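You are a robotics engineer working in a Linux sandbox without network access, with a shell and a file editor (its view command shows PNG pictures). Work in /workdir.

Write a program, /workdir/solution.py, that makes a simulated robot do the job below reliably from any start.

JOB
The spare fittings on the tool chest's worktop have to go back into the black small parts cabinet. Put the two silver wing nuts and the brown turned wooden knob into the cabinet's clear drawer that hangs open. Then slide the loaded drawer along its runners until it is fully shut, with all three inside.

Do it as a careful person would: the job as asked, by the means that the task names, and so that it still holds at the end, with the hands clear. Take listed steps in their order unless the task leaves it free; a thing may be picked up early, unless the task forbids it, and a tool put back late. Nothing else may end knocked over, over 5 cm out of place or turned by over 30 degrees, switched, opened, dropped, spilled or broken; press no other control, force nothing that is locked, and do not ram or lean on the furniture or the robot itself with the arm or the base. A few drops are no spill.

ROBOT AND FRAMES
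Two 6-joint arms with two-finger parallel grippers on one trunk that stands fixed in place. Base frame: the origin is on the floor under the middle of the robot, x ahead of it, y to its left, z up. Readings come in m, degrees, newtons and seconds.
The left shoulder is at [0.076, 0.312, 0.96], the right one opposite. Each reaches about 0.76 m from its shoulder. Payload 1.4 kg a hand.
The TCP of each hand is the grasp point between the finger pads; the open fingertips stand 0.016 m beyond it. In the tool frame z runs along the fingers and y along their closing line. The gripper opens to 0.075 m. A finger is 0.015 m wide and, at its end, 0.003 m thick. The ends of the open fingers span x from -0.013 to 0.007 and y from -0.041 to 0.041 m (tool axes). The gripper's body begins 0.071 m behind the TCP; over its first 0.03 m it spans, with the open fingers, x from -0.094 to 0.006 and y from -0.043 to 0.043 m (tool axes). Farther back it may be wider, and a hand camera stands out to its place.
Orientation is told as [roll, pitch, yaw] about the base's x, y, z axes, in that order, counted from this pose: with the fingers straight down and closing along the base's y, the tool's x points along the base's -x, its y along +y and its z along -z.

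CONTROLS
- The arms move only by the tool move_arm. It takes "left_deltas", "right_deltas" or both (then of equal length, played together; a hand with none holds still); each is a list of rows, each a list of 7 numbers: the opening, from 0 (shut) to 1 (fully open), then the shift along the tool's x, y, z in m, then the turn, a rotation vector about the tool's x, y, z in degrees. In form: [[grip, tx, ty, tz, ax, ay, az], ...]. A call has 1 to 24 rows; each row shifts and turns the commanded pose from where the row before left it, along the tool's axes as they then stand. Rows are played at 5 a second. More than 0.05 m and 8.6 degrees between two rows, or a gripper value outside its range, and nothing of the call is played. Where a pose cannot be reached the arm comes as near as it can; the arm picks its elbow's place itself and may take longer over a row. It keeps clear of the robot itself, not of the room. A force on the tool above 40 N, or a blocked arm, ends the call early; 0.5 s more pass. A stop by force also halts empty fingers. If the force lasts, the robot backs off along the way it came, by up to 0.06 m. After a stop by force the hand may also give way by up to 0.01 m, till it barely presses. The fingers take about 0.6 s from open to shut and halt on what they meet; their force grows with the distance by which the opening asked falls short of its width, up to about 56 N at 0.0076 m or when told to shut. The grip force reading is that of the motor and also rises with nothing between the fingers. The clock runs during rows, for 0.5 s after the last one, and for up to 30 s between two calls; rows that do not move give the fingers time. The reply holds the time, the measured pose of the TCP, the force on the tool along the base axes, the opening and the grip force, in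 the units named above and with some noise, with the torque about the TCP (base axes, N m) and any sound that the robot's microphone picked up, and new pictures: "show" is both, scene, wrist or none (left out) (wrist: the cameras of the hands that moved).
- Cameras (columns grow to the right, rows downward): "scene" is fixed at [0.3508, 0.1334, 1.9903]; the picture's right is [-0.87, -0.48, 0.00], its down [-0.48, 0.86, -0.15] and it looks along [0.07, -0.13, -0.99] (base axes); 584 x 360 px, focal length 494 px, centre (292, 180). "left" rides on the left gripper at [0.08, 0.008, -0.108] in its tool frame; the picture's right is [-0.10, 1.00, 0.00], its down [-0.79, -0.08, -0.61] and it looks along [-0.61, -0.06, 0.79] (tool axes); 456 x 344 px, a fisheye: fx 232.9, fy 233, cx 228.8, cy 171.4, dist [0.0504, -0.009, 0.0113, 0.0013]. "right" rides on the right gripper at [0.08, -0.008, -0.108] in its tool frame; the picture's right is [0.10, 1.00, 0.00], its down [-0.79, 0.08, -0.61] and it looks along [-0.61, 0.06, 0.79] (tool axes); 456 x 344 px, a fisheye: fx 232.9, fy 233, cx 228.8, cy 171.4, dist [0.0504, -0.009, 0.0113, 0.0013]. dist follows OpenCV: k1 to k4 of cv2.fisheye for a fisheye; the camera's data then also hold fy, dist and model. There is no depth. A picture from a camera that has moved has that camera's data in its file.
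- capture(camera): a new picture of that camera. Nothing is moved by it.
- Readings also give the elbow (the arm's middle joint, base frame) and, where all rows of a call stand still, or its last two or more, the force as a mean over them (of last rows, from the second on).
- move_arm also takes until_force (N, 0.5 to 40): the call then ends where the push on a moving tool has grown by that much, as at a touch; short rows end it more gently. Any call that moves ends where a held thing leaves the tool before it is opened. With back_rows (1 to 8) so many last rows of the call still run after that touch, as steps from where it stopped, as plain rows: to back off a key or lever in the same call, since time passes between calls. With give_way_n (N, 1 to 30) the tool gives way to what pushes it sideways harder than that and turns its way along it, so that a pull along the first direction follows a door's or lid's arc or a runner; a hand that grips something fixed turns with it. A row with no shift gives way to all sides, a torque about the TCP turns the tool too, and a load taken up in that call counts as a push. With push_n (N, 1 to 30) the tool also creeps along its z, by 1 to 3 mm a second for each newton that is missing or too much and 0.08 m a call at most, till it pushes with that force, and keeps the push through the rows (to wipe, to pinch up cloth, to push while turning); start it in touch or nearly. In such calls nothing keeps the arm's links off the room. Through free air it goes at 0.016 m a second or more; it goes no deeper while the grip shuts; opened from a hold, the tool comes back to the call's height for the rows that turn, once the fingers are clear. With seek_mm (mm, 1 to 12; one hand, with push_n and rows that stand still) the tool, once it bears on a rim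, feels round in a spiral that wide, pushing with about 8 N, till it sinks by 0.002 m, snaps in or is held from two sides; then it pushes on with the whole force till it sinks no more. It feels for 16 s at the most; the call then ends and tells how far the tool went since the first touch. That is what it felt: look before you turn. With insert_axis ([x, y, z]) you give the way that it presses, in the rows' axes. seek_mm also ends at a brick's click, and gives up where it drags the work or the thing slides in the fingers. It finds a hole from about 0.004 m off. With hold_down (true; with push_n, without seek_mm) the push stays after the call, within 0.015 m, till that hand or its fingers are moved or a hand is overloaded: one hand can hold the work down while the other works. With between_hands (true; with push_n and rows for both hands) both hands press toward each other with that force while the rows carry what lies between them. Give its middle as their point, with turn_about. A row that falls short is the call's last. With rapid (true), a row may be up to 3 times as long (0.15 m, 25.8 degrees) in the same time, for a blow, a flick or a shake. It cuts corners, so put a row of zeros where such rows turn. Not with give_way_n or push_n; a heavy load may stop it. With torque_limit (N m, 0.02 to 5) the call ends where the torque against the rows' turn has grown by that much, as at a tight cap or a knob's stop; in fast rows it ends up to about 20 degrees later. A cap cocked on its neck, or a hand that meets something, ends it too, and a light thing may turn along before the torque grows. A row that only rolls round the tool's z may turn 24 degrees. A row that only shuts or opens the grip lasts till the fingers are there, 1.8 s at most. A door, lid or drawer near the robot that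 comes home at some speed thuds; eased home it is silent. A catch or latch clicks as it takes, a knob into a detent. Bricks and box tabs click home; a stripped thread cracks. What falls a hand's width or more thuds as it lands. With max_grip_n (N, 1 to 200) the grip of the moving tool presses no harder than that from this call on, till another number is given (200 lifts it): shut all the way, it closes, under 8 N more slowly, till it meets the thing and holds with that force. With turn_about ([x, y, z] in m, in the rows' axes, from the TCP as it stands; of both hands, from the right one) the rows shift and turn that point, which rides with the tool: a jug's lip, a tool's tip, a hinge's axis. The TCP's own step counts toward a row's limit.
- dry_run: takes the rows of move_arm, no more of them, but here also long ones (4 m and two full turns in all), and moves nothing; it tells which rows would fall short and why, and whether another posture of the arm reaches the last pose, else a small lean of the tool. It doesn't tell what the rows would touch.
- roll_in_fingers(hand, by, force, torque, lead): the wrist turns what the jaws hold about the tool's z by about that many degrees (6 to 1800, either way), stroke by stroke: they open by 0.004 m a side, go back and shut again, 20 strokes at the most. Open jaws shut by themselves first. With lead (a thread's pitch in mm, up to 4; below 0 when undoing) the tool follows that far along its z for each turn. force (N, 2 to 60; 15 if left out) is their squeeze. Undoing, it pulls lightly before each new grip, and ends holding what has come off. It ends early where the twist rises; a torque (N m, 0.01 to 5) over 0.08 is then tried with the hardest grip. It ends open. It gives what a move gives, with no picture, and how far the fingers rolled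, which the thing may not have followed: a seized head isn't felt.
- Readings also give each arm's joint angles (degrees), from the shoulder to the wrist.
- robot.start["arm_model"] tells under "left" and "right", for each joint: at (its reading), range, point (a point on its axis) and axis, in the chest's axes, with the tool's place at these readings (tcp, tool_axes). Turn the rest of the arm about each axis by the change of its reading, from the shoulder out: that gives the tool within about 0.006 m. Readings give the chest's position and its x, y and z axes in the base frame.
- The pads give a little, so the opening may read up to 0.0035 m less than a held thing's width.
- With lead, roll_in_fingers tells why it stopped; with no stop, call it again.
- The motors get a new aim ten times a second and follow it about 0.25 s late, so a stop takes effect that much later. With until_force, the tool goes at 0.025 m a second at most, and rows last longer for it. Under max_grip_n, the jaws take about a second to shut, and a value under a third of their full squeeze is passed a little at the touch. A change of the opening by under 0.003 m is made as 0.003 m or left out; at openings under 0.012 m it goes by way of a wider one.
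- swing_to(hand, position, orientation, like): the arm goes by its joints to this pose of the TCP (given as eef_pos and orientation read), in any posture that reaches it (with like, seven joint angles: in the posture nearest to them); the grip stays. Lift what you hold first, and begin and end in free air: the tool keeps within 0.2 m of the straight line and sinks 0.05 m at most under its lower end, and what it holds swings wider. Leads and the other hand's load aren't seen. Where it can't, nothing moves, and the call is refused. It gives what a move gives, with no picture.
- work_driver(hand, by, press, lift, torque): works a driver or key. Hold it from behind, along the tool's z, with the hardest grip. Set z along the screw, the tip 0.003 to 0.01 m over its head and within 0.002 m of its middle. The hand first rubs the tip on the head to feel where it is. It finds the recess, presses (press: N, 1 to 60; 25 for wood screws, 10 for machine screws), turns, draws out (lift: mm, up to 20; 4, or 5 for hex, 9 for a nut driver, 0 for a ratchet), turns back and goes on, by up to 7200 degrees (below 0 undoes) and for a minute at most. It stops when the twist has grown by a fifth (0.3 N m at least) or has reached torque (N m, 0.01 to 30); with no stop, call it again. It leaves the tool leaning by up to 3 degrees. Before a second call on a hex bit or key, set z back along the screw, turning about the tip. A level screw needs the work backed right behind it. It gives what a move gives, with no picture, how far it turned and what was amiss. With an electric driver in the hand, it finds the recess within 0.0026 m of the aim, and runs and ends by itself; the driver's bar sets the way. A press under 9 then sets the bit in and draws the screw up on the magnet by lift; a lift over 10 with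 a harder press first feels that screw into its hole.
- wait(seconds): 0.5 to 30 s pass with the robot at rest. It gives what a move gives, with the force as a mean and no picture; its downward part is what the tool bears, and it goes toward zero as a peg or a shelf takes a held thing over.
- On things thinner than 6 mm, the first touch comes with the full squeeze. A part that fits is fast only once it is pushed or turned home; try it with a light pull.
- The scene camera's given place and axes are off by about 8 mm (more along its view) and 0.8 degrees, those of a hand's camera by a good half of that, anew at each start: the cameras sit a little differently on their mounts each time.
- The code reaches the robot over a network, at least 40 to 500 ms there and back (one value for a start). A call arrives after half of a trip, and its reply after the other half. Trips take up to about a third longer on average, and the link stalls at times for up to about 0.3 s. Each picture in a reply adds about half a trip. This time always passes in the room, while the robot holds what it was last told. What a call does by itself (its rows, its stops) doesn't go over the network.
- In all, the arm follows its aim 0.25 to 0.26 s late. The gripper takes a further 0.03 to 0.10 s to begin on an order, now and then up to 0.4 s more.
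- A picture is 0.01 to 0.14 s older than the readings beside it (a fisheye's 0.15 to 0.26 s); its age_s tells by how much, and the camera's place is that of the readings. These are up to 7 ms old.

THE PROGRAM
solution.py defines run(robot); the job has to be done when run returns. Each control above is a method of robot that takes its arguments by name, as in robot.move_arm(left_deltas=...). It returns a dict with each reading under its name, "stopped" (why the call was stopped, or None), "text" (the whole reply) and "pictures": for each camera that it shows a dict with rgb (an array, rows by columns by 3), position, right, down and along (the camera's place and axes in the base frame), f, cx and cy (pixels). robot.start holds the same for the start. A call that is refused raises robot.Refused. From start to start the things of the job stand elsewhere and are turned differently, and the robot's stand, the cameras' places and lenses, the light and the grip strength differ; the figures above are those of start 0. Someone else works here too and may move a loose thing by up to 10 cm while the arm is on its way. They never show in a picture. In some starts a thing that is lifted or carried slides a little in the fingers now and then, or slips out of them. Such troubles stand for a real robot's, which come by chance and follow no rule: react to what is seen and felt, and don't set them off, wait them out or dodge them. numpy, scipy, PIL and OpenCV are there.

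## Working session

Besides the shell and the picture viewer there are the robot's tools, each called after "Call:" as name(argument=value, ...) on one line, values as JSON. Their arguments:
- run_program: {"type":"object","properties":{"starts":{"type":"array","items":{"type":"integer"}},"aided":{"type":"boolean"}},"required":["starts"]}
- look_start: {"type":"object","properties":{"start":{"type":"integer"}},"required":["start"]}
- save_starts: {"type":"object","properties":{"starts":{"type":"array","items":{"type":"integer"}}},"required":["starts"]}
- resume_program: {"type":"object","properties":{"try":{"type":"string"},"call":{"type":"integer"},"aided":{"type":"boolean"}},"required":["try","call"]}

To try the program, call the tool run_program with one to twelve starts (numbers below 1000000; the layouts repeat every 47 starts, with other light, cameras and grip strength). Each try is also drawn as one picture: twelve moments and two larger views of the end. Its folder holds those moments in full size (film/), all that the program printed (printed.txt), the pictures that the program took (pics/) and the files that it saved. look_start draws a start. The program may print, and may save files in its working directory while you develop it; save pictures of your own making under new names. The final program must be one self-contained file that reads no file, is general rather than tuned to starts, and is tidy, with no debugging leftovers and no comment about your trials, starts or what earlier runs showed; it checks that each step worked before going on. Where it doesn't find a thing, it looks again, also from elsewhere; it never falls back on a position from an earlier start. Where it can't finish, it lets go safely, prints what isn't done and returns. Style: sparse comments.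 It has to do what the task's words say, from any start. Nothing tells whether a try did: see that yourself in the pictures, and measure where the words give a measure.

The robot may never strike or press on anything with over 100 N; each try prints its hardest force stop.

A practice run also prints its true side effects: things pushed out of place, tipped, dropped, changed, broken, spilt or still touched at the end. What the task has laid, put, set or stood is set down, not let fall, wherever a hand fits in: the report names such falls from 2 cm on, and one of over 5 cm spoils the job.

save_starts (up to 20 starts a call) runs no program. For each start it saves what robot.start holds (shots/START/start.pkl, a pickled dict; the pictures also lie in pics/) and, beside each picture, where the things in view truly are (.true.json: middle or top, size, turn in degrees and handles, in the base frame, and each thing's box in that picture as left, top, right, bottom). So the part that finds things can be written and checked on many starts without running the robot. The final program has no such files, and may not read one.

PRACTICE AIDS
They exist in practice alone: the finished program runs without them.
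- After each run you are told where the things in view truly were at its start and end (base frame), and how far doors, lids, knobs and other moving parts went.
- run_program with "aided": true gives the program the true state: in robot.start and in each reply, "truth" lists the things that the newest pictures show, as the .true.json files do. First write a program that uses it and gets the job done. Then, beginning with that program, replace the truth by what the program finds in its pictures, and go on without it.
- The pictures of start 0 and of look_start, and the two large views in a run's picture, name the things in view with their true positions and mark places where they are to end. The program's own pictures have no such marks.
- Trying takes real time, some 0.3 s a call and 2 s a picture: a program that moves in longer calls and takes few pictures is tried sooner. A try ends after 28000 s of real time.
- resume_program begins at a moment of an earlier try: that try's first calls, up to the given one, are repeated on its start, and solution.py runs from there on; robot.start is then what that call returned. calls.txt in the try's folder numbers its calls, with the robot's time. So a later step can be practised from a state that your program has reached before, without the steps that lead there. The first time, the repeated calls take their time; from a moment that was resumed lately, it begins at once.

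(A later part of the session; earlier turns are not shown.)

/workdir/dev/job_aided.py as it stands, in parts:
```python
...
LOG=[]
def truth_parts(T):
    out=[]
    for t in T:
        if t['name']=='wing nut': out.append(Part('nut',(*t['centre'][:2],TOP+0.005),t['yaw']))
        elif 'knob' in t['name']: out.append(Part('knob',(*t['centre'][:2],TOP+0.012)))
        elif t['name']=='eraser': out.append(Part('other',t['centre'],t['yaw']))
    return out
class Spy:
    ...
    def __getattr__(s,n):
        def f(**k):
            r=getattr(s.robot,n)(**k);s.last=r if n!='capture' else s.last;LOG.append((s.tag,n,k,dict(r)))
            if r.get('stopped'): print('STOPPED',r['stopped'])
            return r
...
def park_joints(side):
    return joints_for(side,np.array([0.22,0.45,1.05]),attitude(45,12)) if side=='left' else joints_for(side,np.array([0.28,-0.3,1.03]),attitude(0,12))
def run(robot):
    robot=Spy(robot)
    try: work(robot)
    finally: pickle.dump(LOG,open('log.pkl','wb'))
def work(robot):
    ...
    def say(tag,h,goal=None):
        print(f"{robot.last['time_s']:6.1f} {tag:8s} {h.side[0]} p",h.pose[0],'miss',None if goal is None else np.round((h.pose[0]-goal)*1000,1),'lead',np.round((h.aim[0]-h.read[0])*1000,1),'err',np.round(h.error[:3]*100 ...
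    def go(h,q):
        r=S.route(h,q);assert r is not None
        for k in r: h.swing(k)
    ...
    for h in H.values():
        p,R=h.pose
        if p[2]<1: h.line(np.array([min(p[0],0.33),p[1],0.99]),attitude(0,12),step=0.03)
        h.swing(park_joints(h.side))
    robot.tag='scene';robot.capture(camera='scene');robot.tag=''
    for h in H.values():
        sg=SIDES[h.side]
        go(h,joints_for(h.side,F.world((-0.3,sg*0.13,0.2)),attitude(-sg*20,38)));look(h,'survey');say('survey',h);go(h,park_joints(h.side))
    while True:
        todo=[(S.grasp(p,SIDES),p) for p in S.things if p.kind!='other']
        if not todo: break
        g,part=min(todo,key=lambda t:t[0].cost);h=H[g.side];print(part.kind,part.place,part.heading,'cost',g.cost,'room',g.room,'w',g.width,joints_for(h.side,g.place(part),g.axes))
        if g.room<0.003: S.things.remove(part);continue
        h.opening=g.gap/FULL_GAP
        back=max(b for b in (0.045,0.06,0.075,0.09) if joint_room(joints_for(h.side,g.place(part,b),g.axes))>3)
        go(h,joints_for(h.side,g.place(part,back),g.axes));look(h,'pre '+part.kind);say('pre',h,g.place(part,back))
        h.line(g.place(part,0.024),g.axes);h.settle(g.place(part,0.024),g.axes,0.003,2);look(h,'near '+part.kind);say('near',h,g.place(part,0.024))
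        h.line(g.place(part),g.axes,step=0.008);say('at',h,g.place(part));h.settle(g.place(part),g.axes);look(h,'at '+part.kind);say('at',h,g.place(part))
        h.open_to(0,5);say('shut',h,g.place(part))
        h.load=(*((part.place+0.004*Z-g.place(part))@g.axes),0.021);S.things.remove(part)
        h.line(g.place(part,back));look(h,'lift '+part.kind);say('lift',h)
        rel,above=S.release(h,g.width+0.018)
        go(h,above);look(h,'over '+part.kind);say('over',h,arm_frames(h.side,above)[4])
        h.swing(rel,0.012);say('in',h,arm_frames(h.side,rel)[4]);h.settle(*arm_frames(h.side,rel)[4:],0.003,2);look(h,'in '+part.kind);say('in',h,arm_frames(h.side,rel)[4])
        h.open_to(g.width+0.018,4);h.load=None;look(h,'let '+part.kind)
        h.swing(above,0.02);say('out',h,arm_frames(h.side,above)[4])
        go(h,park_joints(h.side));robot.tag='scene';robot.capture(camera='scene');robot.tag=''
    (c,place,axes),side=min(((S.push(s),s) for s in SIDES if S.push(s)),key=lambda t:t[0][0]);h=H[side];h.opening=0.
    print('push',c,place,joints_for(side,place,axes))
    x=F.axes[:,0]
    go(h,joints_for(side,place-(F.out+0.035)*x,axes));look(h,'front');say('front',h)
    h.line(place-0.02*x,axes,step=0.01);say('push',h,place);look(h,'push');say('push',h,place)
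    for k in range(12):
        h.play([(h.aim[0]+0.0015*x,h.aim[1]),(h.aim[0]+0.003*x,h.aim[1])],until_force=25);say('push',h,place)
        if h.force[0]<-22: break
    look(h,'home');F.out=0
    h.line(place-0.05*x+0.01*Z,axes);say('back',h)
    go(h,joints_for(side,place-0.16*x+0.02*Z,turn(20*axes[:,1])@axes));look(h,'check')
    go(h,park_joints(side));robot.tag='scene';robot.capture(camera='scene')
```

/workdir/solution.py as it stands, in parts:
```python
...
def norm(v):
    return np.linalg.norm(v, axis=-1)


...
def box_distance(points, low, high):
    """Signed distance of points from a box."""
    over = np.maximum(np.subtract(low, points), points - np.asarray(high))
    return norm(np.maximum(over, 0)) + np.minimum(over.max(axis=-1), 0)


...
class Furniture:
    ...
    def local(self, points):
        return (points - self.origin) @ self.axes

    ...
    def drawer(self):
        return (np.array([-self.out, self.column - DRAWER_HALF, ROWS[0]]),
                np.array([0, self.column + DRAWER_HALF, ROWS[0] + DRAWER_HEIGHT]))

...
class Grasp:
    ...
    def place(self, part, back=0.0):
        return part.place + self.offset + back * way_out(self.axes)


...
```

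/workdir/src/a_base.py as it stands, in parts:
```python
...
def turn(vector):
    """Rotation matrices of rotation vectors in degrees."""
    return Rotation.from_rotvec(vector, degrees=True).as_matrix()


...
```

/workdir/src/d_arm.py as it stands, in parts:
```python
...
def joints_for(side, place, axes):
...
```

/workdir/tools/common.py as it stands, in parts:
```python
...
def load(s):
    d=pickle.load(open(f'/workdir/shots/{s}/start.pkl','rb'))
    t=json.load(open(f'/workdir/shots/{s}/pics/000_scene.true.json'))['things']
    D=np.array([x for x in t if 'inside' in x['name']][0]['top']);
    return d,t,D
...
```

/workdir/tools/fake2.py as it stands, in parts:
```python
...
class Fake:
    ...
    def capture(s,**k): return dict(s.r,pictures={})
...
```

View /workdir/v/m.png

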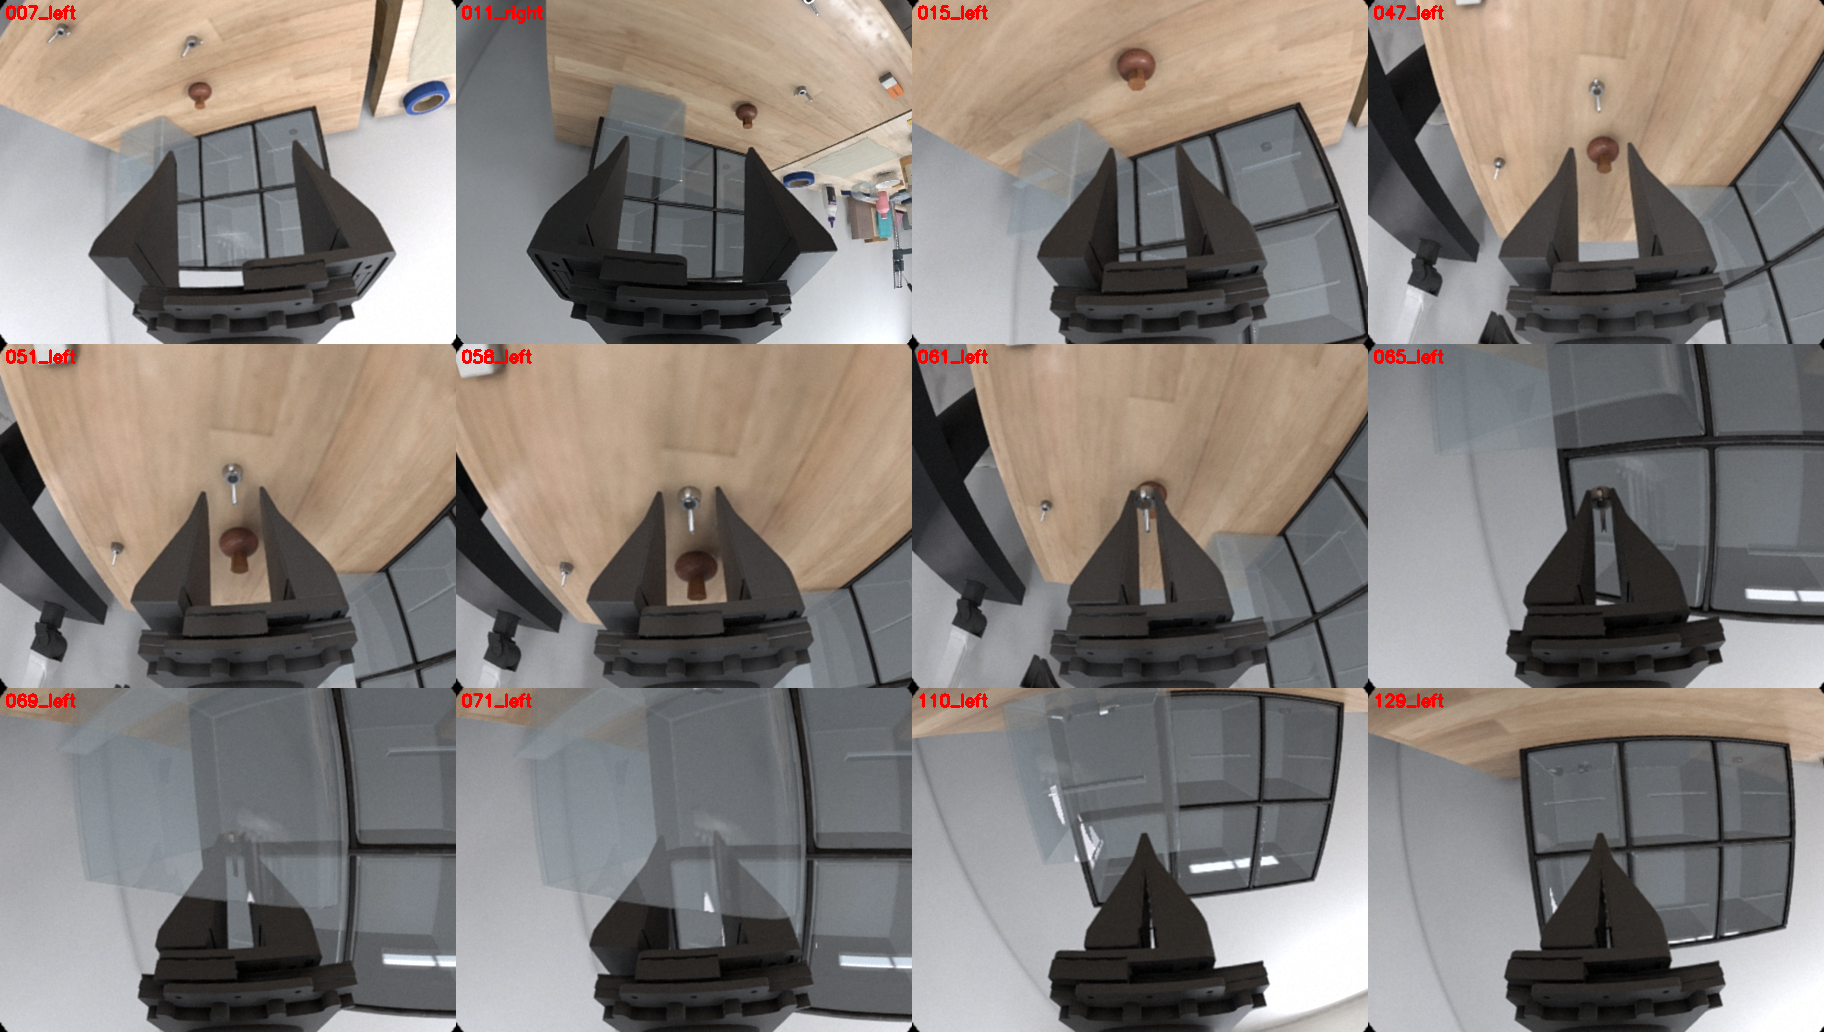

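```bash
cd /workdir && python3 - <<'E'
s=open('dev/job_aided.py').read()
s=s.replace("""r=getattr(s.robot,n)(**k);s.last""","""r=getattr(s.robot,n)(**k);s.truth=r['truth'] if r['pictures'] else getattr(s,'truth',None);s.last""")
s=s.replace("""say('pre',h,g.place(part,back))
""","""say('pre',h,g.place(part,back))
        robot.tag='scene';robot.capture(camera='scene');robot.tag=''
        if not any(norm(t.place-part.place)<0.004 for t in truth_parts(robot.truth)+truth_parts(LOG[-2][3]['truth'])):
            print('MOVED');go(h,park_joints(h.side));robot.capture(camera='scene')
            S.things=[t for t in truth_parts(robot.truth) if box_distance(F.local(t.place),*F.drawer())>0];continue
""")
s=s.replace("""def run(robot):
    robot=Spy(robot)
""","""OUT=[]
def print(*a): OUT.append(' '.join(map(str,a)))
def run(robot):
    robot=Spy(robot)
""").replace("finally: pickle.dump(LOG,open('log.pkl','wb'))","finally: pickle.dump(LOG,open('log.pkl','wb'));open('out.txt','w').write('\\n'.join(OUT))")
s=s.replace("""go(h,park_joints(h.side));robot.tag='scene';robot.capture(camera='scene');robot.tag=''
    (c,""","""go(h,park_joints(h.side));robot.tag='scene';robot.capture(camera='scene');robot.tag=''
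        n+=1
        S.things=[t for t in truth_parts(robot.truth) if box_distance(F.local(t.place+0.01*Z),*F.drawer())>0]
        if n>4: break
    (c,""").replace("    while True:\n        todo","    n=0\n    while True:\n        todo")
s=s.replace("box_distance(F.local(t.place),*F.drawer())","box_distance(F.local(t.place+0.01*Z),*F.drawer())")
s=s.replace("        if t['name']=='wing nut'","        if 'centre' in t and t['centre'][0]>0.6 and t['centre'][2]>{'wing nut':0.884}.get(t['name'],0.894): continue\n        if t['name']=='wing nut'")
open('dev/job_aided.py','w').write(s)
E
cat src/[a-f]_*.py dev/job_aided.py > solution.py; python3 -c "import solution"
```

```text
(no output)
```

Call:
run_program(starts=[2,11,17,20], aided=true)

```text
start 2: the program ran to its end; ended at 199 s after 105 calls; force stops 0; side effects: none; picture: runs/009_start2/film.png
truly, at the start (base frame, m): wing nut middle [0.516, 0.061, 0.88], turned -18.0 degrees; bottom right small parts cabinet drawer inside top [0.717, -0.009, 0.882], turned -90.0 degrees; wing nut middle [0.527, 0.111, 0.88], turned -63.0 degrees; turned wooden knob middle [0.531, -0.02, 0.889], turned 131.0 degrees; bottom right small parts cabinet drawer middle [0.716, -0.009, 0.93], slid to 0.1248 (shut 0.0, open 0.125); eraser middle [0.418, 0.3, 0.876], turned -90.0 degrees; ruler middle [0.28, 0.52, 0.851], turned 0.0 degrees; wax tin lid middle [0.42, 0.63, 0.881], turned -90.0 degrees; wax tin middle [0.42, 0.63, 0.866], turned -90.0 degrees; top tool chest drawer middle [0.576, 0.12, 0.744], slid to 0.0 (shut 0.0, open 0.445); second tool chest drawer middle [0.576, 0.12, 0.609], slid to 0.0 (shut 0.0, open 0.445)
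truly, at the end (base frame, m): wing nut middle [0.824, -0.022, 0.892], turned -31.0 degrees; bottom right small parts cabinet drawer inside top [0.841, -0.009, 0.882], turned -90.0 degrees; wing nut middle [0.823, -0.043, 0.891], turned -132.0 degrees; turned wooden knob middle [0.886, 0.005, 0.897], turned 38.0 degrees; bottom right small parts cabinet drawer middle [0.84, -0.009, 0.93], slid to 0.0007 (shut 0.0, open 0.125); ruler middle [0.28, 0.52, 0.851], turned 0.0 degrees; eraser middle [0.418, 0.3, 0.876], turned -90.0 degrees; wax tin lid middle [0.42, 0.63, 0.881], turned -90.0 degrees; wax tin middle [0.42, 0.63, 0.866], turned -90.0 degrees
truly, parts that move: bottom right small parts cabinet drawer slides from 0 (shut) to 125 (open) mm: 124.8 at the start, -0 to 124.8 on the way, 0.7 at the end; top tool chest drawer slides from 0 (shut) to 445 (open) mm: 0 at the start, 0 to 0 on the way, 0 at the end; second tool chest drawer slides from 0 (shut) to 445 (open) mm: 0 at the start, 0 to 0 on the way, 0 at the end; top left small parts cabinet drawer slides from 0 (shut) to 125 (open) mm: 0 at the start, 0 to 0 on the way, 0 at the end; top middle small parts cabinet drawer slides from 0 (shut) to 125 (open) mm: 0 at the start, 0 to 0 on the way, 0 at the end; bottom left small parts cabinet drawer slides from 0 (shut) to 125 (open) mm: 0 at the start, 0 to 0 on the way, 0 at the end; bottom middle small parts cabinet drawer slides from 0 (shut) to 125 (open) mm: 0 at the start, 0 to 0 on the way, 0 at the end; top right small parts cabinet drawer slides from 0 (shut) to 125 (open) mm: 0 at the start, 0 to 0 on the way, 0 at the end

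start 11: the program ran to its end; ended at 214 s after 126 calls; force stops 0; side effects: none; picture: runs/009_start11/film.png
truly, at the start (base frame, m): wing nut middle [0.57, 0.042, 0.88], turned -77.0 degrees; bottom right small parts cabinet drawer inside top [0.717, -0.009, 0.882], turned -90.0 degrees; wing nut middle [0.455, -0.103, 0.88], turned 70.0 degrees; turned wooden knob middle [0.688, -0.132, 0.889], turned -175.0 degrees; bottom right small parts cabinet drawer middle [0.716, -0.009, 0.93], slid to 0.1248 (shut 0.0, open 0.125); ruler middle [0.28, 0.52, 0.851], turned 0.0 degrees; eraser middle [0.45, 0.125, 0.876], turned -90.0 degrees; sanding block middle [0.22, 0.59, 0.865], turned -10.0 degrees; wax tin lid middle [0.42, 0.63, 0.881], turned -90.0 degrees; wax tin middle [0.42, 0.63, 0.866], turned -90.0 degrees; top tool chest drawer middle [0.576, 0.12, 0.744], slid to 0.0 (shut 0.0, open 0.445); second tool chest drawer middle [0.576, 0.12, 0.609], slid to 0.0 (shut 0.0, open 0.445)
truly, at the end (base frame, m): wing nut middle [0.882, -0.048, 0.887], turned -101.0 degrees; bottom right small parts cabinet drawer inside top [0.842, -0.009, 0.882], turned -90.0 degrees; wing nut middle [0.819, 0.014, 0.888], turned 41.0 degrees; turned wooden knob middle [0.891, -0.021, 0.897], turned -41.0 degrees; bottom right small parts cabinet drawer middle [0.84, -0.009, 0.93], slid to -0.0 (shut 0.0, open 0.125); ruler middle [0.28, 0.52, 0.851], turned 0.0 degrees; sanding block middle [0.22, 0.59, 0.865], turned -10.0 degrees; wax tin lid middle [0.42, 0.63, 0.881], turned -90.0 degrees; wax tin middle [0.42, 0.63, 0.866], turned -90.0 degrees; leather strop middle [0.05, 0.745, 0.86], turned -90.0 degrees; oil bottle cap middle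 [0.51, 0.77, 1.003], turned -90.0 degrees; eraser middle [0.45, 0.125, 0.876], turned -90.0 degrees; oil bottle middle [0.51, 0.77, 0.929], turned -90.0 degrees
truly, parts that move: bottom right small parts cabinet drawer slides from 0 (shut) to 125 (open) mm: 124.8 at the start, -0 to 124.8 on the way, -0 at the end; top tool chest drawer slides from 0 (shut) to 445 (open) mm: 0 at the start, 0 to 0 on the way, 0 at the end; second tool chest drawer slides from 0 (shut) to 445 (open) mm: 0 at the start, 0 to 0 on the way, 0 at the end; top left small parts cabinet drawer slides from 0 (shut) to 125 (open) mm: 0 at the start, 0 to 0 on the way, 0 at the end; top middle small parts cabinet drawer slides from 0 (shut) to 125 (open) mm: 0 at the start, 0 to 0 on the way, 0 at the end; bottom left small parts cabinet drawer slides from 0 (shut) to 125 (open) mm: 0 at the start, 0 to 0 on the way, 0 at the end; bottom middle small parts cabinet drawer slides from 0 (shut) to 125 (open) mm: 0 at the start, 0 to 0 on the way, 0 at the end; top right small parts cabinet drawer slides from 0 (shut) to 125 (open) mm: 0 at the start, 0 to 0 on the way, 0 at the end

start 17: the program ran to its end; ended at 273 s after 175 calls; force stops 0; side effects: none; picture: runs/009_start17/film.png
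truly, at the start (base frame, m): wing nut middle [0.553, 0.211, 0.88], turned -74.0 degrees; bottom right small parts cabinet drawer inside top [0.667, 0.041, 0.882], turned -90.0 degrees; wing nut middle [0.465, 0.096, 0.88], turned -23.0 degrees; turned wooden knob middle [0.626, 0.135, 0.889], turned -118.0 degrees; bottom right small parts cabinet drawer middle [0.666, 0.041, 0.93], slid to 0.1248 (shut 0.0, open 0.125); ruler middle [0.23, 0.57, 0.851], turned 0.0 degrees; sanding block middle [0.17, 0.64, 0.865], turned -10.0 degrees; wax tin lid middle [0.37, 0.68, 0.881], turned -90.0 degrees; wax tin middle [0.37, 0.68, 0.866], turned -90.0 degrees; eraser middle [0.468, 0.35, 0.876], turned -90.0 degrees; wood shaving middle [0.109, 0.717, 0.853], turned 39.0 degrees; wood shaving middle [0.285, 0.75, 0.852], turned 18.0 degrees; oil bottle cap middle [0.46, 0.82, 1.003], turned -90.0 degrees; oil bottle middle [0.46, 0.82, 0.929], turned -90.0 degrees; walnut panel middle [0.15, 0.86, 0.861], turned -93.0 degrees
truly, at the end (base frame, m): wing nut middle [0.778, 0.015, 0.887], turned -74.0 degrees; bottom right small parts cabinet drawer inside top [0.792, 0.041, 0.882], turned -90.0 degrees; wing nut middle [0.799, 0.04, 0.891], turned -69.0 degrees; turned wooden knob middle [0.658, 0.119, 0.885], turned 103.0 degrees; bottom right small parts cabinet drawer middle [0.79, 0.041, 0.93], slid to -0.0 (shut 0.0, open 0.125); eraser middle [0.468, 0.35, 0.876], turned -90.0 degrees
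truly, parts that move: bottom right small parts cabinet drawer slides from 0 (shut) to 125 (open) mm: 124.8 at the start, -0 to 124.8 on the way, -0 at the end; top tool chest drawer slides from 0 (shut) to 445 (open) mm: 0 at the start, 0 to 0 on the way, 0 at the end; top left small parts cabinet drawer slides from 0 (shut) to 125 (open) mm: 0 at the start, 0 to 0 on the way, 0 at the end; top middle small parts cabinet drawer slides from 0 (shut) to 125 (open) mm: 0 at the start, 0 to 0 on the way, 0 at the end; bottom left small parts cabinet drawer slides from 0 (shut) to 125 (open) mm: 0 at the start, 0 to 0 on the way, 0 at the end; bottom middle small parts cabinet drawer slides from 0 (shut) to 125 (open) mm: 0 at the start, 0 to 0 on the way, 0 at the end; top right small parts cabinet drawer slides from 0 (shut) to 125 (open) mm: 0 at the start, 0 to 0 on the way, 0 at the end; second tool chest drawer slides from 0 (shut) to 445 (open) mm: 0 at the start, 0 to 0 on the way, 0 at the end

start 20: the program ran to its end; ended at 165 s after 103 calls; force stops 0; side effects: none; picture: runs/009_start20/film.png
truly, at the start (base frame, m): wing nut middle [0.465, -0.018, 0.88], turned 111.0 degrees; bottom right small parts cabinet drawer inside top [0.717, -0.009, 0.882], turned -90.0 degrees; wing nut middle [0.538, 0.06, 0.88], turned -123.0 degrees; turned wooden knob middle [0.419, -0.127, 0.889], turned -65.0 degrees; bottom right small parts cabinet drawer middle [0.716, -0.009, 0.93], slid to 0.1248 (shut 0.0, open 0.125); eraser middle [0.45, 0.167, 0.876], turned -90.0 degrees; ruler middle [0.28, 0.52, 0.851], turned 0.0 degrees; top tool chest drawer middle [0.576, 0.12, 0.744], slid to 0.0 (shut 0.0, open 0.445); wax tin lid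 middle [0.42, 0.63, 0.881], turned -90.0 degrees; wax tin middle [0.42, 0.63, 0.866], turned -90.0 degrees; second tool chest drawer middle [0.576, 0.12, 0.609], slid to 0.0 (shut 0.0, open 0.445); cotton rag middle [0.652, 0.629, 0.851], its own corners [[0.513, 0.736, 0.851], [0.542, 0.498, 0.851], [0.782, 0.525, 0.851], [0.754, 0.763, 0.851]], 100% lying open
truly, at the end (base frame, m): wing nut middle [0.807, -0.029, 0.887], turned 110.0 degrees; bottom right small parts cabinet drawer inside top [0.842, -0.009, 0.882], turned -90.0 degrees; turned wooden knob middle [0.875, 0.001, 0.901], turned -74.0 degrees; bottom right small parts cabinet drawer middle [0.84, -0.009, 0.93], slid to -0.0 (shut 0.0, open 0.125); eraser middle [0.45, 0.167, 0.876], turned -90.0 degrees
truly, parts that move: bottom right small parts cabinet drawer slides from 0 (shut) to 125 (open) mm: 124.8 at the start, -0 to 124.8 on the way, -0 at the end; top tool chest drawer slides from 0 (shut) to 445 (open) mm: 0 at the start, 0 to 0 on the way, 0 at the end; second tool chest drawer slides from 0 (shut) to 445 (open) mm: 0 at the start, 0 to 0 on the way, 0 at the end; top left small parts cabinet drawer slides from 0 (shut) to 125 (open) mm: 0 at the start, 0 to 0 on the way, 0 at the end; top middle small parts cabinet drawer slides from 0 (shut) to 125 (open) mm: 0 at the start, 0 to 0 on the way, 0 at the end; bottom left small parts cabinet drawer slides from 0 (shut) to 125 (open) mm: 0 at the start, 0 to 0 on the way, 0 at the end; bottom middle small parts cabinet drawer slides from 0 (shut) to 125 (open) mm: 0 at the start, 0 to 0 on the way, 0 at the end; top right small parts cabinet drawer slides from 0 (shut) to 125 (open) mm: 0 at the start, 0 to 0 on the way, 0 at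 the end
```

```bash
cd /workdir; for s in 2 11 17 20; do echo == $s; grep -E "^(knob|nut|MOVED|STOP|push 0)|shut|lift| in  " runs/009_start$s/out.txt | cut -c1-175 | awk '!/ in  /||!(a++%2==0)' | sed 's/ \+/ /g; s/lead.*err/err/'; done | head -70
```

```text
== 2
nut [0.527 0.111 0.875] -63.0 cost 0.22979617154562787 room 0.019938466749468243 w 0.012 [-19.4156 45.561 49.9242 67.762 -16.2849 41.0064]
 47.5 shut l p [0.5241 0.1164 0.8888] miss [-0.3 0.2 -0.2] err [-4.9 4.1 -2. ] [ 1.4 0.8 -3.4] gap 0.0114 F [ 4.9 -1.3 2.8]
 50.5 lift l p [0.5141 0.1301 0.9715] miss None err [-4.5 2. -1.8] [ 1.2 0.6 -4.1] gap 0.0114 F [-1.7 0.1 -1.9]
 61.4 in l p [ 0.6923 -0.0072 1.0178] miss [-0.7 1.8 -1.2] err [-4.5 2. -1.8] [ 1.2 0.6 -4.1] gap 0.0114 F [-4.2 2.7 -0.7]
nut [0.516 0.061 0.875] -18.0 cost 0.20386036189773504 room 0.03130843985874642 w 0.012 [-28.3259 46.6328 52.3791 60.5995 4.1809 -9.4501]
 93.5 shut l p [0.5106 0.0623 0.8883] miss [ 0.2 -0.6 -0.8] err [-4. 5.2 -3.6] [ 1.5 2. -4.1] gap 0.0114 F [-3.5 1.2 0.9]
 96.3 lift l p [0.4934 0.0712 0.9676] miss None err [-3.7 6.3 -3.6] [ 1.3 2.1 -4.1] gap 0.0114 F [-4.4 3.6 -3.8]
 107.3 in l p [ 0.6928 -0.0087 1.0214] miss [-0.2 0.3 2.4] err [-3.7 6.3 -3.6] [ 1.3 2.1 -4.1] gap 0.0114 F [-1.9 1.1 -0.3]
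knob [ 0.531 -0.02 0.882] 0.0 cost 0.39522715439230915 room 0.04344710500487259 w 0.015 [30.1812 44.822 45.1741 59.7759 2.9056 -5.0436]
 141.1 shut r p [ 0.5251 -0.0225 0.9124] miss [-0.4 1.5 -2. ] err [-4.4 0.7 1.1] [-0.8 0.5 0.8] gap 0.0148 F [5.7 3.7 1.4]
 144.0 lift r p [ 0.5061 -0.0348 0.9997] miss None err [-3.5 2.4 1.1] [-0.9 0.7 1.4] gap 0.0148 F [-4.9 -1.5 -3.1]
 155.9 in r p [ 0.7026 -0.0094 1.0148] miss [-0.4 -0.4 0.8] err [-3. 3.8 -1.7] [-1.4 0.9 0.4] gap 0.0148 F [ 0.1 -0.4 1.8]
== 11
nut [ 0.455 -0.103 0.875] 70.0 cost 0.2317262189428294 room 0.09901538393502864 w 0.012 [ 26.8978 51.8086 59.4743 73.5126 8.1674 -42.4711]
 41.2 shut r p [ 0.4532 -0.1068 0.8888] miss [-0.4 -0.1 -0.1] err [-11.3 -6. -5.8] [-1.1 3.3 -0.9] gap 0.0 F [-1. -1.5 1. ]
 43.9 lift r p [ 0.4496 -0.1155 0.9759] miss None err [-11.7 -6.6 -6.1] [-1.7 3.7 -0.4] gap 0.0 F [-3.4 -1. -2.1]
 55.5 in r p [ 0.7025 -0.0091 1.0118] miss [-0.5 -0.1 -2.2] err [-11.7 -6.6 -6.1] [-1.7 3.7 -0.4] gap 0.0 F [-10.3 -5.4 -1.7]
nut [ 0.385 -0.039 0.875] 57.0 cost 0.31594883410044466 room 0.09404344634409509 w 0.012 [ 38.1192 63.5762 78.4724 58.0144 5.7391 -18.0178]
 80.0 shut r p [ 0.3829 -0.0425 0.8895] miss [0.6 0.7 0.5] err [-10.4 -8.8 -7.1] [-1.8 4.2 -0.8] gap 0.0114 F [-0.2 0.6 1.7]
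 82.6 lift r p [ 0.3734 -0.0523 0.9701] miss None err [-9.9 -7.9 -7.4] [-1.7 4.3 -0.4] gap 0.0114 F [ 0. 1. -1.8]
 93.7 in r p [ 0.7023 -0.0097 1.0168] miss [-0.7 -0.7 2.8] err [-9.9 -7.9 -7.4] [-1.7 4.3 -0.4] gap 0.0114 F [-6.1 -2.4 -0.1]
nut [0.57 0.042 0.875] -77.0 cost 1.2472718013187856 room 0.028506250264722584 w 0.012 [-22.4027 39.0947 41.635 59.4538 -24.7039 50.7855]
 120.7 shut l p [0.5676 0.0479 0.8915] miss [ 0.2 -1.2 0.5] err [ 1.7 -1.4 1.7] [ 4.3 -1.4 -1.7] gap 0.0114 F [-4.9 3.1 0.3]
 123.4 lift l p [0.5547 0.0724 0.9696] miss None err [ 1.9 -3.4 2.4] [ 4.1 -1.3 -2.4] gap 0.0114 F [-8. 1.6 -4.6]
 135.6 in l p [ 0.6844 -0.01 1.0185] miss [ 1.4 -1. -0.5] err [-3.5 -4.8 0.6] [ 4.2 1. -0.1] gap 0.0114 F [-1.3 1.2 0.8]
knob [ 0.688 -0.132 0.882] 0.0 cost 3.8621787077541105 room 0.017531264808588815 w 0.04 [13.1865 28.2988 25.3516 48.8576 1.9843 19.7762]
 162.7 shut r p [ 0.6818 -0.1312 0.8986] miss [2. 2.3 1.4] err [ -4.6 -0.2 -13. ] [-0.4 5.5 -1.3] gap 0.0348 F [-4.2 -0.5 1.4]
 165.4 lift r p [ 0.6488 -0.1388 0.9691] miss None err [ -3.6 0.7 -13.3] [-0.5 5.5 -1.2] gap 0.0348 F [ 3.3 1.9 -0.4]
 175.6 in r p [ 0.6926 -0.0097 1.0177] miss [-0.4 -0.7 -1.3] err [ 2. -3.9 -18.9] [ 0.1 5.1 -1.8] gap 0.0346 F [-7.7 -4.3 -1.4]
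== 17
nut [0.465 0.096 0.875] -23.0 cost 0.1461048904993518 room 0.03294369767306225 w 0.012 [-26.6986 49.4204 55.6568 71.7879 0.7685 -3.618 ]
 39.5 shut l p [0.4617 0.0954 0.8899] miss [ 0.4 -2.2 1. ] err [-1.4 0.5 4.9] [ 1. -2. 1.9] gap 0.0115 F [ 1.9 -1.8 4.9]
 42.1 lift l p [0.4517 0.0995 0.9761] miss None err [-1.5 -0.4 5.3] [ 1.1 -2. 2.3] gap 0.0115 F [-2.6 0.4 -1.3]
 52.4 in l p [0.6517 0.038 1.002 ] miss [-1.3 -3. 3. ] err [-4. -7.7 8.6] [-1.7 -2.8 2.7] gap 0.0115 F [-2. -0.7 -0.1]
nut [0.553 0.211 0.875] -74.0 cost 0.579148870770093 room 0.049917684167237915 w 0.012 [ -4.679 42.8507 45.6156 75.7115 -27.8907 66.4504]
 83.1 shut l p [0.5512 0.2193 0.8887] miss [ 0. 1.9 -0.2] err [-3.8 -2.2 1.3] [ 1.8 -0.5 3.4] gap 0.0114 F [ 1.9 -0.1 0.3]
 85.5 lift l p [0.5357 0.2504 0.9583] miss None err [-4. -2.7 1.3] [ 1.8 -0.5 3.1] gap 0.0114 F [-0.2 -0.4 -2.8]
 97.7 in l p [0.6548 0.0467 1.0027] miss [1.8 5.7 3.7] err [-5.6 -4.6 8. ] [-1.5 -3. 2.5] gap 0.0114 F [-1.4 1. 0.1]
knob [0.626 0.135 0.882] 0.0 cost 4.1712084257897635 room 0.010531335103326059 w 0.015 [-12.2874 46.8776 54.2169 39.6305 -10.8933 -10.3788]
 126.0 shut l p [0.6165 0.1425 0.9158] miss [-1.8 4.3 -2.7] err [-1.7 -2.4 5.4] [-0.6 -1.2 4. ] gap 0.0 F [ 3.2 -0.1 -0.6]
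 128.6 lift l p [0.5872 0.1696 0.9965] miss None err [-0.9 -4.2 5.5] [-0.7 -1.5 3.4] gap 0.0 F [ 0. -1. -2.2]
 139.5 in l p [0.6468 0.0479 1.0005] miss [ 3.8 6.9 -3.5] err [-3.8 -4.9 8.7] [-1.4 -2.8 3. ] gap 0.0 F [-3.8 1.8 -2.3]
knob [0.682 0.174 0.882] 0.0 cost 8.508842239514687 room 0.0063390026681734565 w 0.015 [-13.9065 37.8148 39.1951 45.2533 19.1913 -50.948 ]
 168.2 shut l p [0.6746 0.1789 0.9228] miss [0.6 7.9 2.2] err [-2. -3.5 7.9] [-0.3 -3. 3.7] gap 0.0 F [ 6.6 -0.5 0.5]
 170.7 lift l p [0.6396 0.19 0.9948] miss None err [-0.1 -3. 8.8] [-0.3 -3. 3.3] gap 0.0 F [ 0.1 -0.3 -2.3]
 183.2 in l p [0.6552 0.0493 1.0076] miss [2.2 8.3 3.6] err [-3.9 -3.8 7.7] [-1.8 -1.6 3.6] gap 0.0 F [-3.2 1.6 -1.4]
knob [0.658 0.119 0.882] 0.0 cost 11.13142579011012 room 0.00616678120563495 w 0.015 [ -10.545 38.2786 41.1815 53.6609 -9.2538 -104.4697]
 212.1 shut l p [0.6538 0.1259 0.9255] miss [1. 6.3 1.7] err [1.3 2.6 5.3] [ 0.2 -1.7 3.3] gap 0.0 F [-4.5 1.4 -0.7]
 214.7 lift l p [0.6289 0.1522 1.0014] miss None err [0.9 0.5 4.8] [ 0.4 -1.5 3.3] gap 0.0 F [ 0.4 -0.4 -2.3]
 228.6 in l p [0.6568 0.0493 1.0054] miss [3.8 8.3 1.4] err [-4.3 -5. 8.3] [-1.7 -2.4 3. ] gap 0.0 F [-1.3 1.5 0.8]
push 0.0 [0.702 0.011 0.9841] [-31.0983 33.3029 46.9019 -8.9304 31.0141 -2.4094]
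== 20
knob [ 0.419 -0.127 0.882] 0.0 cost 0.1350363945314231 room 0.07495266042061263 w 0.015 [25.7102 63.4351 71.9904 69.4499 -0.3555 1.6729]
 37.2 shut r p [ 0.4149 -0.1277 0.9138] miss [-0.4 0.9 -0.6] err [-3.8 5.6 0.6] [ 1. -1.3 -3.8] gap 0.0149 F [-0.6 0.1 1.4]
 39.9 lift r p [ 0.4075 -0.1325 1.0004] miss None err [-3.8 5.1 0.8] [ 0.8 -1.5 -3.8] gap 0.0149 F [ 1.3 1.3 -1. ]
 50.0 in r p [ 0.7023 -0.0089 1.0214] miss [-0.7 0.1 7.4] err [-6.7 9. 4.4] [ 3.1 -1.8 -1. ] gap 0.0149 F [-3.7 -1.8 0.7]
nut [ 0.465 -0.018 0.875] 111.0 cost 0.36903384399807865 room 0.053341878904449684 w 0.012 [-36.1218 44.3089 47.9958 65.8116 -12.756 30.5621]
 78.6 shut l p [ 0.465 -0.0131 0.891 ] miss [ 2.1 -0.6 2. ] err [-5.5 -2.2 7. ] [-0.2 -2.9 -0.9] gap 0.0113 F [ 2.6 -1.1 5.5]
 81.2 lift l p [0.4543 0.0044 0.9726] miss None err [-5.8 -4.5 8. ] [-0.3 -2.7 -1.2] gap 0.0113 F [-1. 0.6 -2.3]
 90.8 in l p [ 0.691 -0.0093 1.0266] miss [-2. -0.3 7.6] err [-9.9 -7.1 8.2] [ 0.5 -2.4 -0.9] gap 0.0113 F [ 0.2 -0.9 2.4]
nut [0.538 0.06 0.875] -123.0 cost 0.8530645133174755 room 0.05083529380319157 w 0.012 [ 34.4213 33.5546 32.5548 57.1439 13.0429 -18.5933]
 114.1 shut r p [0.5334 0.0416 0.897 ] miss [ -0.5 -12.1 8.5] err [-1.6 6.9 4.7] [ 1.7 -2. -4.1] gap 0.0019 F [2.3 1.8 2.7]
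 116.5 lift r p [0.5154 0.0236 0.9696] miss None err [-1.6 6.9 4.7] [ 1.7 -2. -4.1] gap 0.0019 F [ 1.4 1.7 -0.4]
 125.3 in r p [ 0.7002 -0.0244 1.0236] miss [ -2.8 -15.4 9.6] err [-5.6 8.2 2.8] [ 3.5 -2. -1.1] gap 0.0019 F [-1.2 -0.9 0.7]
```

```bash
cd /workdir && cat > tools/hist.py <<'E'
import sys,pickle,numpy as np
for run in sys.argv[1:]:
    L=pickle.load(open(f'/workdir/runs/{run}/log.pkl','rb'));seen=[];t=0;print('==',run)
    for i,(tag,n,k,r) in enumerate(L):
        t=r.get('time_s',t)
        if 'left_eef_pos' in r: last=r
        if not r['pictures']: continue
        for x in r.get('truth',[]):
            if x['name'] in('wing nut','turned wooden knob','eraser'):
                c=np.array(x['centre'])
                if c[2]<0.9 and not any(n_==x['name'] and np.linalg.norm(c-p)<0.004 for n_,p in seen):
                    seen.append((x['name'],c))
                    if i>8: print(i+1,tag,t,x['name'],c,x['yaw'],'L',last['left_eef_pos'],'R',last['right_eef_pos'])
E
python3 tools/hist.py 008_start0 009_start2 009_start11 009_start17 009_start20; sed -n '/0.538 0.06/,$p' runs/009_start20/out.txt | head -9 | sed 's/ \+/ /g'
```

```text
== 008_start0
15 near knob 31.4 turned wooden knob [0.488 0.114 0.889] -129.0 L [0.5543, 0.1518, 0.938] R [0.2915, -0.2927, 1.0429]
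57 let nut 96.5 wing nut [ 0.686 -0.002  0.888] 167.0 L [0.6521, -0.0142, 1.016] R [0.2904, -0.2933, 1.0425]
81 let nut 139.7 wing nut [ 0.68  -0.049  0.887] -156.0 L [0.6547, -0.0132, 1.016] R [0.29, -0.2933, 1.0426]
91 push 164.8 wing nut [ 0.794 -0.002  0.888] 167.0 L [0.6813, 0.0163, 0.9984] R [0.2899, -0.2934, 1.0424]
91 push 164.8 wing nut [ 0.788 -0.049  0.887] -156.0 L [0.6813, 0.0163, 0.9984] R [0.2899, -0.2934, 1.0424]
103 home 175.9 wing nut [ 0.81  -0.002  0.888] 167.0 L [0.6995, 0.0155, 0.9986] R [0.2898, -0.2934, 1.0424]
103 home 175.9 wing nut [ 0.804 -0.049  0.887] -156.0 L [0.6995, 0.0155, 0.9986] R [0.2898, -0.2934, 1.0424]
== 009_start2
31 let nut 63.9 wing nut [ 0.699 -0.043  0.891] -131.0 L [0.695, -0.0113, 1.0205] R [0.2889, -0.3025, 1.03]
56 let nut 109.7 wing nut [ 0.703 -0.019  0.892] -35.0 L [0.693, -0.0164, 1.025] R [0.288, -0.3024, 1.0299]
84 let knob 158.4 wing nut [ 0.7   -0.022  0.892] -31.0 L [0.2281, 0.4502, 1.0527] R [0.7075, -0.0115, 1.0148]
84 let knob 158.4 turned wooden knob [0.765 0.008 0.897] 38.0 L [0.2281, 0.4502, 1.0527] R [0.7075, -0.0115, 1.0148]
91 push 177.5 wing nut [ 0.81  -0.022  0.892] -31.0 L [0.2279, 0.4501, 1.0527] R [0.7363, -0.0422, 0.9923]
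91 push 177.5 wing nut [ 0.808 -0.043  0.891] -132.0 L [0.2279, 0.4501, 1.0527] R [0.7363, -0.0422, 0.9923]
91 push 177.5 turned wooden knob [0.871 0.006 0.897] 38.0 L [0.2279, 0.4501, 1.0527] R [0.7363, -0.0422, 0.9923]
100 home 188.4 wing nut [ 0.825 -0.022  0.892] -31.0 L [0.2278, 0.4495, 1.0531] R [0.7523, -0.0412, 0.9931]
100 home 188.4 wing nut [ 0.823 -0.043  0.891] -132.0 L [0.2278, 0.4495, 1.0531] R [0.7523, -0.0412, 0.9931]
100 home 188.4 turned wooden knob [0.886 0.005 0.897] 38.0 L [0.2278, 0.4495, 1.0531] R [0.7523, -0.0412, 0.9931]
== 009_start11
17 near nut 35.5 wing nut [ 0.385 -0.039  0.88 ] 57.0 L [0.2261, 0.4545, 1.0458] R [0.4595, -0.0983, 0.9187]
55 let nut 95.7 wing nut [0.693 0.015 0.887] 45.0 L [0.2253, 0.454, 1.0457] R [0.708, 0.0012, 1.0242]
80 let nut 137.7 wing nut [ 0.758 -0.047  0.887] -99.0 L [0.6899, -0.0077, 1.0191] R [0.2923, -0.292, 1.0385]
105 let knob 177.6 turned wooden knob [ 0.767 -0.02   0.897] -37.0 L [0.2207, 0.4579, 1.0484] R [0.6889, -0.007, 1.0368]
113 push 196.8 wing nut [ 0.868 -0.048  0.887] -101.0 L [0.2204, 0.4577, 1.0482] R [0.7252, -0.0411, 1.0095]
113 push 196.8 wing nut [0.804 0.014 0.888] 41.0 L [0.2204, 0.4577, 1.0482] R [0.7252, -0.0411, 1.0095]
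113 push 196.8 turned wooden knob [ 0.876 -0.021  0.897] -41.0 L [0.2204, 0.4577, 1.0482] R [0.7252, -0.0411, 1.0095]
121 home 204.8 wing nut [ 0.882 -0.048  0.887] -101.0 L [0.2203, 0.4576, 1.0482] R [0.7411, -0.0397, 1.0103]
121 home 204.8 wing nut [0.819 0.014 0.888] 41.0 L [0.2203, 0.4576, 1.0482] R [0.7411, -0.0397, 1.0103]
121 home 204.8 turned wooden knob [ 0.891 -0.021  0.897] -41.0 L [0.2203, 0.4576, 1.0482] R [0.7411, -0.0397, 1.0103]
== 009_start17
33 let nut 54.2 wing nut [0.674 0.04  0.891] -70.0 L [0.6586, 0.0437, 0.9914] R [0.2848, -0.3011, 1.0345]
63 let nut 99.4 wing nut [0.654 0.015 0.887] -74.0 L [0.6617, 0.0481, 0.9946] R [0.2845, -0.3013, 1.0344]
74 near knob 118.0 turned wooden knob [0.682 0.174 0.889] -129.0 L [0.6114, 0.1495, 0.9346] R [0.2844, -0.3013, 1.0344]
112 lift knob 170.7 turned wooden knob [0.658 0.119 0.885] 101.0 L [0.6404, 0.1929, 0.986] R [0.2841, -0.3013, 1.0345]
159 push 253.1 wing nut [0.766 0.015 0.887] -74.0 L [0.6993, 0.0398, 0.9827] R [0.2837, -0.3013, 1.0343]
159 push 253.1 wing nut [0.787 0.04  0.891] -69.0 L [0.6993, 0.0398, 0.9827] R [0.2837, -0.3013, 1.0343]
169 home 262.1 wing nut [0.778 0.015 0.887] -74.0 L [0.7125, 0.0431, 0.9832] R [0.2837, -0.3013, 1.0344]
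169 home 262.1 wing nut [0.799 0.04  0.891] -69.0 L [0.7125, 0.0431, 0.9832] R [0.2837, -0.3013, 1.0344]
== 009_start20
57 let nut 92.6 wing nut [ 0.682 -0.029  0.887] 110.0 L [0.703, -0.0076, 1.0105] R [0.2876, -0.3106, 1.0255]
78 let nut 127.1 wing nut [ 0.73  -0.042  0.887] 145.0 L [0.2238, 0.4622, 1.0408] R [0.7089, -0.0299, 1.0207]
86 push 145.3 wing nut [ 0.784 -0.029  0.887] 110.0 L [0.2236, 0.4622, 1.0409] R [0.7354, -0.0585, 0.9902]
86 push 145.3 wing nut [ 0.832 -0.042  0.887] 145.0 L [0.2236, 0.4622, 1.0409] R [0.7354, -0.0585, 0.9902]
98 home 156.5 wing nut [ 0.807 -0.029  0.887] 110.0 L [0.2234, 0.4622, 1.0409] R [0.7599, -0.0604, 0.9898]
98 home 156.5 wing nut [ 0.855 -0.042  0.887] 145.0 L [0.2234, 0.4622, 1.0409] R [0.7599, -0.0604, 0.9898]
nut [0.538 0.06 0.875] -123.0 cost 0.8530645133174755 room 0.05083529380319157 w 0.012 [ 34.4213 33.5546 32.5548 57.1439 13.0429 -18.5933]
 106.6 pre r p [0.526 0.0209 0.996 ] miss [ 7.2 -9.5 21.9] lead [ -1.7 10.7 -21.6] err [-1.6 6.9 4.7] [ 1.7 -2. -4.1] gap 0.033 F [-2.4 -1.6 1.7]
 109.5 near r p [0.5294 0.0349 0.9227] miss [ -0.5 -12.6 11.4] lead [ 0.6 12.7 -11.4] err [-1.6 6.9 4.7] [ 1.7 -2. -4.1] gap 0.033 F [1.6 0.7 2.1]
 112.1 at r p [0.5332 0.0408 0.8987] miss [ -0.7 -12.9 10.2] lead [ 0.8 13. -10.2] err [-1.6 6.9 4.7] [ 1.7 -2. -4.1] gap 0.033 F [ 0.3 -1.1 1.6]
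 112.1 at r p [0.5332 0.0408 0.8987] miss [ -0.7 -12.9 10.2] lead [ 0.8 13. -10.2] err [-1.6 6.9 4.7] [ 1.7 -2. -4.1] gap 0.033 F [ 0.3 -1.1 1.6]
 114.1 shut r p [0.5334 0.0416 0.897 ] miss [ -0.5 -12.1 8.5] lead [ 0.6 12.2 -8.5] err [-1.6 6.9 4.7] [ 1.7 -2. -4.1] gap 0.0019 F [2.3 1.8 2.7]
 116.5 lift r p [0.5154 0.0236 0.9696] miss None lead [3.5 6.9 4.5] err [-1.6 6.9 4.7] [ 1.7 -2. -4.1] gap 0.0019 F [ 1.4 1.7 -0.4]
 122.6 over r p [ 0.6942 -0.0206 1.0712] miss [ -8.8 -11.6 6.2] lead [ 4.8 11.4 -8.1] err [-5.6 8.2 2.8] [ 3.5 -2. -1.1] gap 0.0019 F [-10.1 -4.2 -2. ]
 125.3 in r p [ 0.7002 -0.0244 1.0236] miss [ -2.8 -15.4 9.6] lead [ 3. 15.6 -9.6] err [-5.6 8.2 2.8] [ 3.5 -2. -1.1] gap 0.0019 F [-1.2 -0.9 0.7]
```

```bash
cd /workdir && python3 - <<'E'
import pickle,glob,collections,re
known=('time_s','left_','right_','chest ')
for run in ['008_start0','009_start2','009_start11','009_start17','009_start20']:
    L=pickle.load(open(f'runs/{run}/log.pkl','rb'))
    for i,(t,n,k,r) in enumerate(L):
        ex=[l for l in r['text'].split('\n') if not l.startswith(known) and 'allow a turn' not in l and l!='taken']
        if ex: print(run,i+1,r.get('time_s'),ex,[x for x in r if not x.startswith(known) and x not in('stopped','text','truth','pictures') and 'allow' not in x])
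L=pickle.load(open(f'runs/009_start20/log.pkl','rb'))
for t,n,k,r in L[58:68]:
    if n=='move_arm': print(r['time_s'],list(k),len(list(k.values())[0]),r['right_eef_pos'],r['right_joint angles'],r['left_eef_pos'])
E
```

```text
008_start0 56 96.5 ['heard: thud'] ['heard']
008_start0 96 169.9 ['heard: click'] ['heard']
009_start2 30 63.9 ['heard: thud'] ['heard']
009_start2 55 109.7 ['heard: thud'] ['heard']
009_start2 96 184.5 ['heard: click'] ['heard']
009_start11 54 95.7 ['heard: thud'] ['heard']
009_start11 79 137.7 ['heard: thud'] ['heard']
009_start11 118 202.6 ['heard: click'] ['heard']
009_start17 32 54.2 ['heard: thud'] ['heard']
009_start17 39 70.7 ['left hand out of reach, approached as far as the arm can: row 4 (row 4: joint 4 at its end (1 is at the shoulder); short by 0.008 m and 2.0 degrees)'] ['left hand out of reach, approached as far as the arm can']
009_start17 62 99.4 ['heard: thud'] ['heard']
009_start17 163 257.1 ['heard: click'] ['heard']
009_start20 29 51.9 ['heard: thud'] ['heard']
009_start20 56 92.6 ['heard: thud'] ['heard']
009_start20 62 106.6 ["right hand out of reach, approached as far as the arm can: row 17 (row 17: the arm can't take that pose from this posture; short by 0.011 m and 1.0 degrees)"] ['right hand out of reach, approached as far as the arm can']
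009_start20 77 127.1 ['heard: thud'] ['heard']
009_start20 94 153.5 ['heard: click'] ['heard']
99.3 ['left_deltas'] 21 [0.2875, -0.3106, 1.0255] [-0.2, -8.4, 0.0, 101.2, 77.2, 93.0, -1.8] [0.4921, 0.4262, 1.0885]
102.4 ['left_deltas'] 12 [0.2875, -0.3107, 1.0255] [-0.2, -8.4, 0.0, 101.2, 77.2, 93.0, -1.8] [0.2243, 0.4622, 1.0409]
106.6 ['right_deltas'] 18 [0.531, 0.0159, 0.9913] [32.2, 59.5, 0.0, 15.6, 71.5, 78.9, -21.6] [0.2242, 0.4622, 1.0409]
109.5 ['right_deltas'] 10 [0.5344, 0.03, 0.918] [32.6, 57.0, 0.0, 37.3, 55.1, 76.5, -23.0] [0.2242, 0.4622, 1.0409]
112.1 ['right_deltas'] 9 [0.5383, 0.0359, 0.894] [32.9, 58.8, 0.0, 39.3, 51.2, 76.5, -22.9] [0.2241, 0.4622, 1.0409]
```

```bash
cd /workdir && python3 - <<'E'
import pickle,numpy as np,solution as S
from scipy.spatial.transform import Rotation as R
np.set_printoptions(precision=1,suppress=True,linewidth=200)
d=pickle.load(open('shots/0/start.pkl','rb'))
m=d['arm_model']['left'];print([ (j['at'],j['range']) for j in (m['joints'] if 'joints' in m else m)] )
A=[];B=[]
for run in ['008_start0','009_start2','009_start11','009_start17','009_start20']:
    L=pickle.load(open(f'runs/{run}/log.pkl','rb'))
    aim={s:None for s in S.SIDES}
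    d=pickle.load(open(f"shots/{run.split('start')[1]}/start.pkl",'rb'))
    def pose(r,s): return np.array(r[s+'_eef_pos']),R.from_euler('xyz',r[s+'_orientation'],degrees=True).as_matrix()@S.FINGERS_DOWN
    aim={s:pose(d,s) for s in S.SIDES};mx=[]
    for i,(t,n,k,r) in enumerate(L):
        if n!='move_arm': continue
        s='left' if 'left_deltas' in k else 'right'
        A.append(S.joints_for(s,*pose(r,s)));B.append(np.delete(r[s+'_joint angles'],2))
        p,ax=aim[s];J=[]
        for row in k[s+'_deltas']:
            p=p+ax@row[1:4];ax=ax@S.turn(row[4:]);J.append(S.joints_for(s,p,ax))
        aim[s]=p,ax;J=np.array(J)
        if 'out of reach' in r['text']: print(run,i+1);print(J[max(0,len(J)-4):] if '20' in run else J[:6])
        else: mx.append(J)
    mx=np.vstack(mx);print(run,mx.min(0),mx.max(0))
A=np.array(A);B=np.array(B)
for j in range(6): print(j,np.polyfit(A[:,j],B[:,j],1))
E
```

```text
Traceback (most recent call last):
  File "<stdin>", line 5, in <module>
TypeError: string indices must be integers, not 'str'
```

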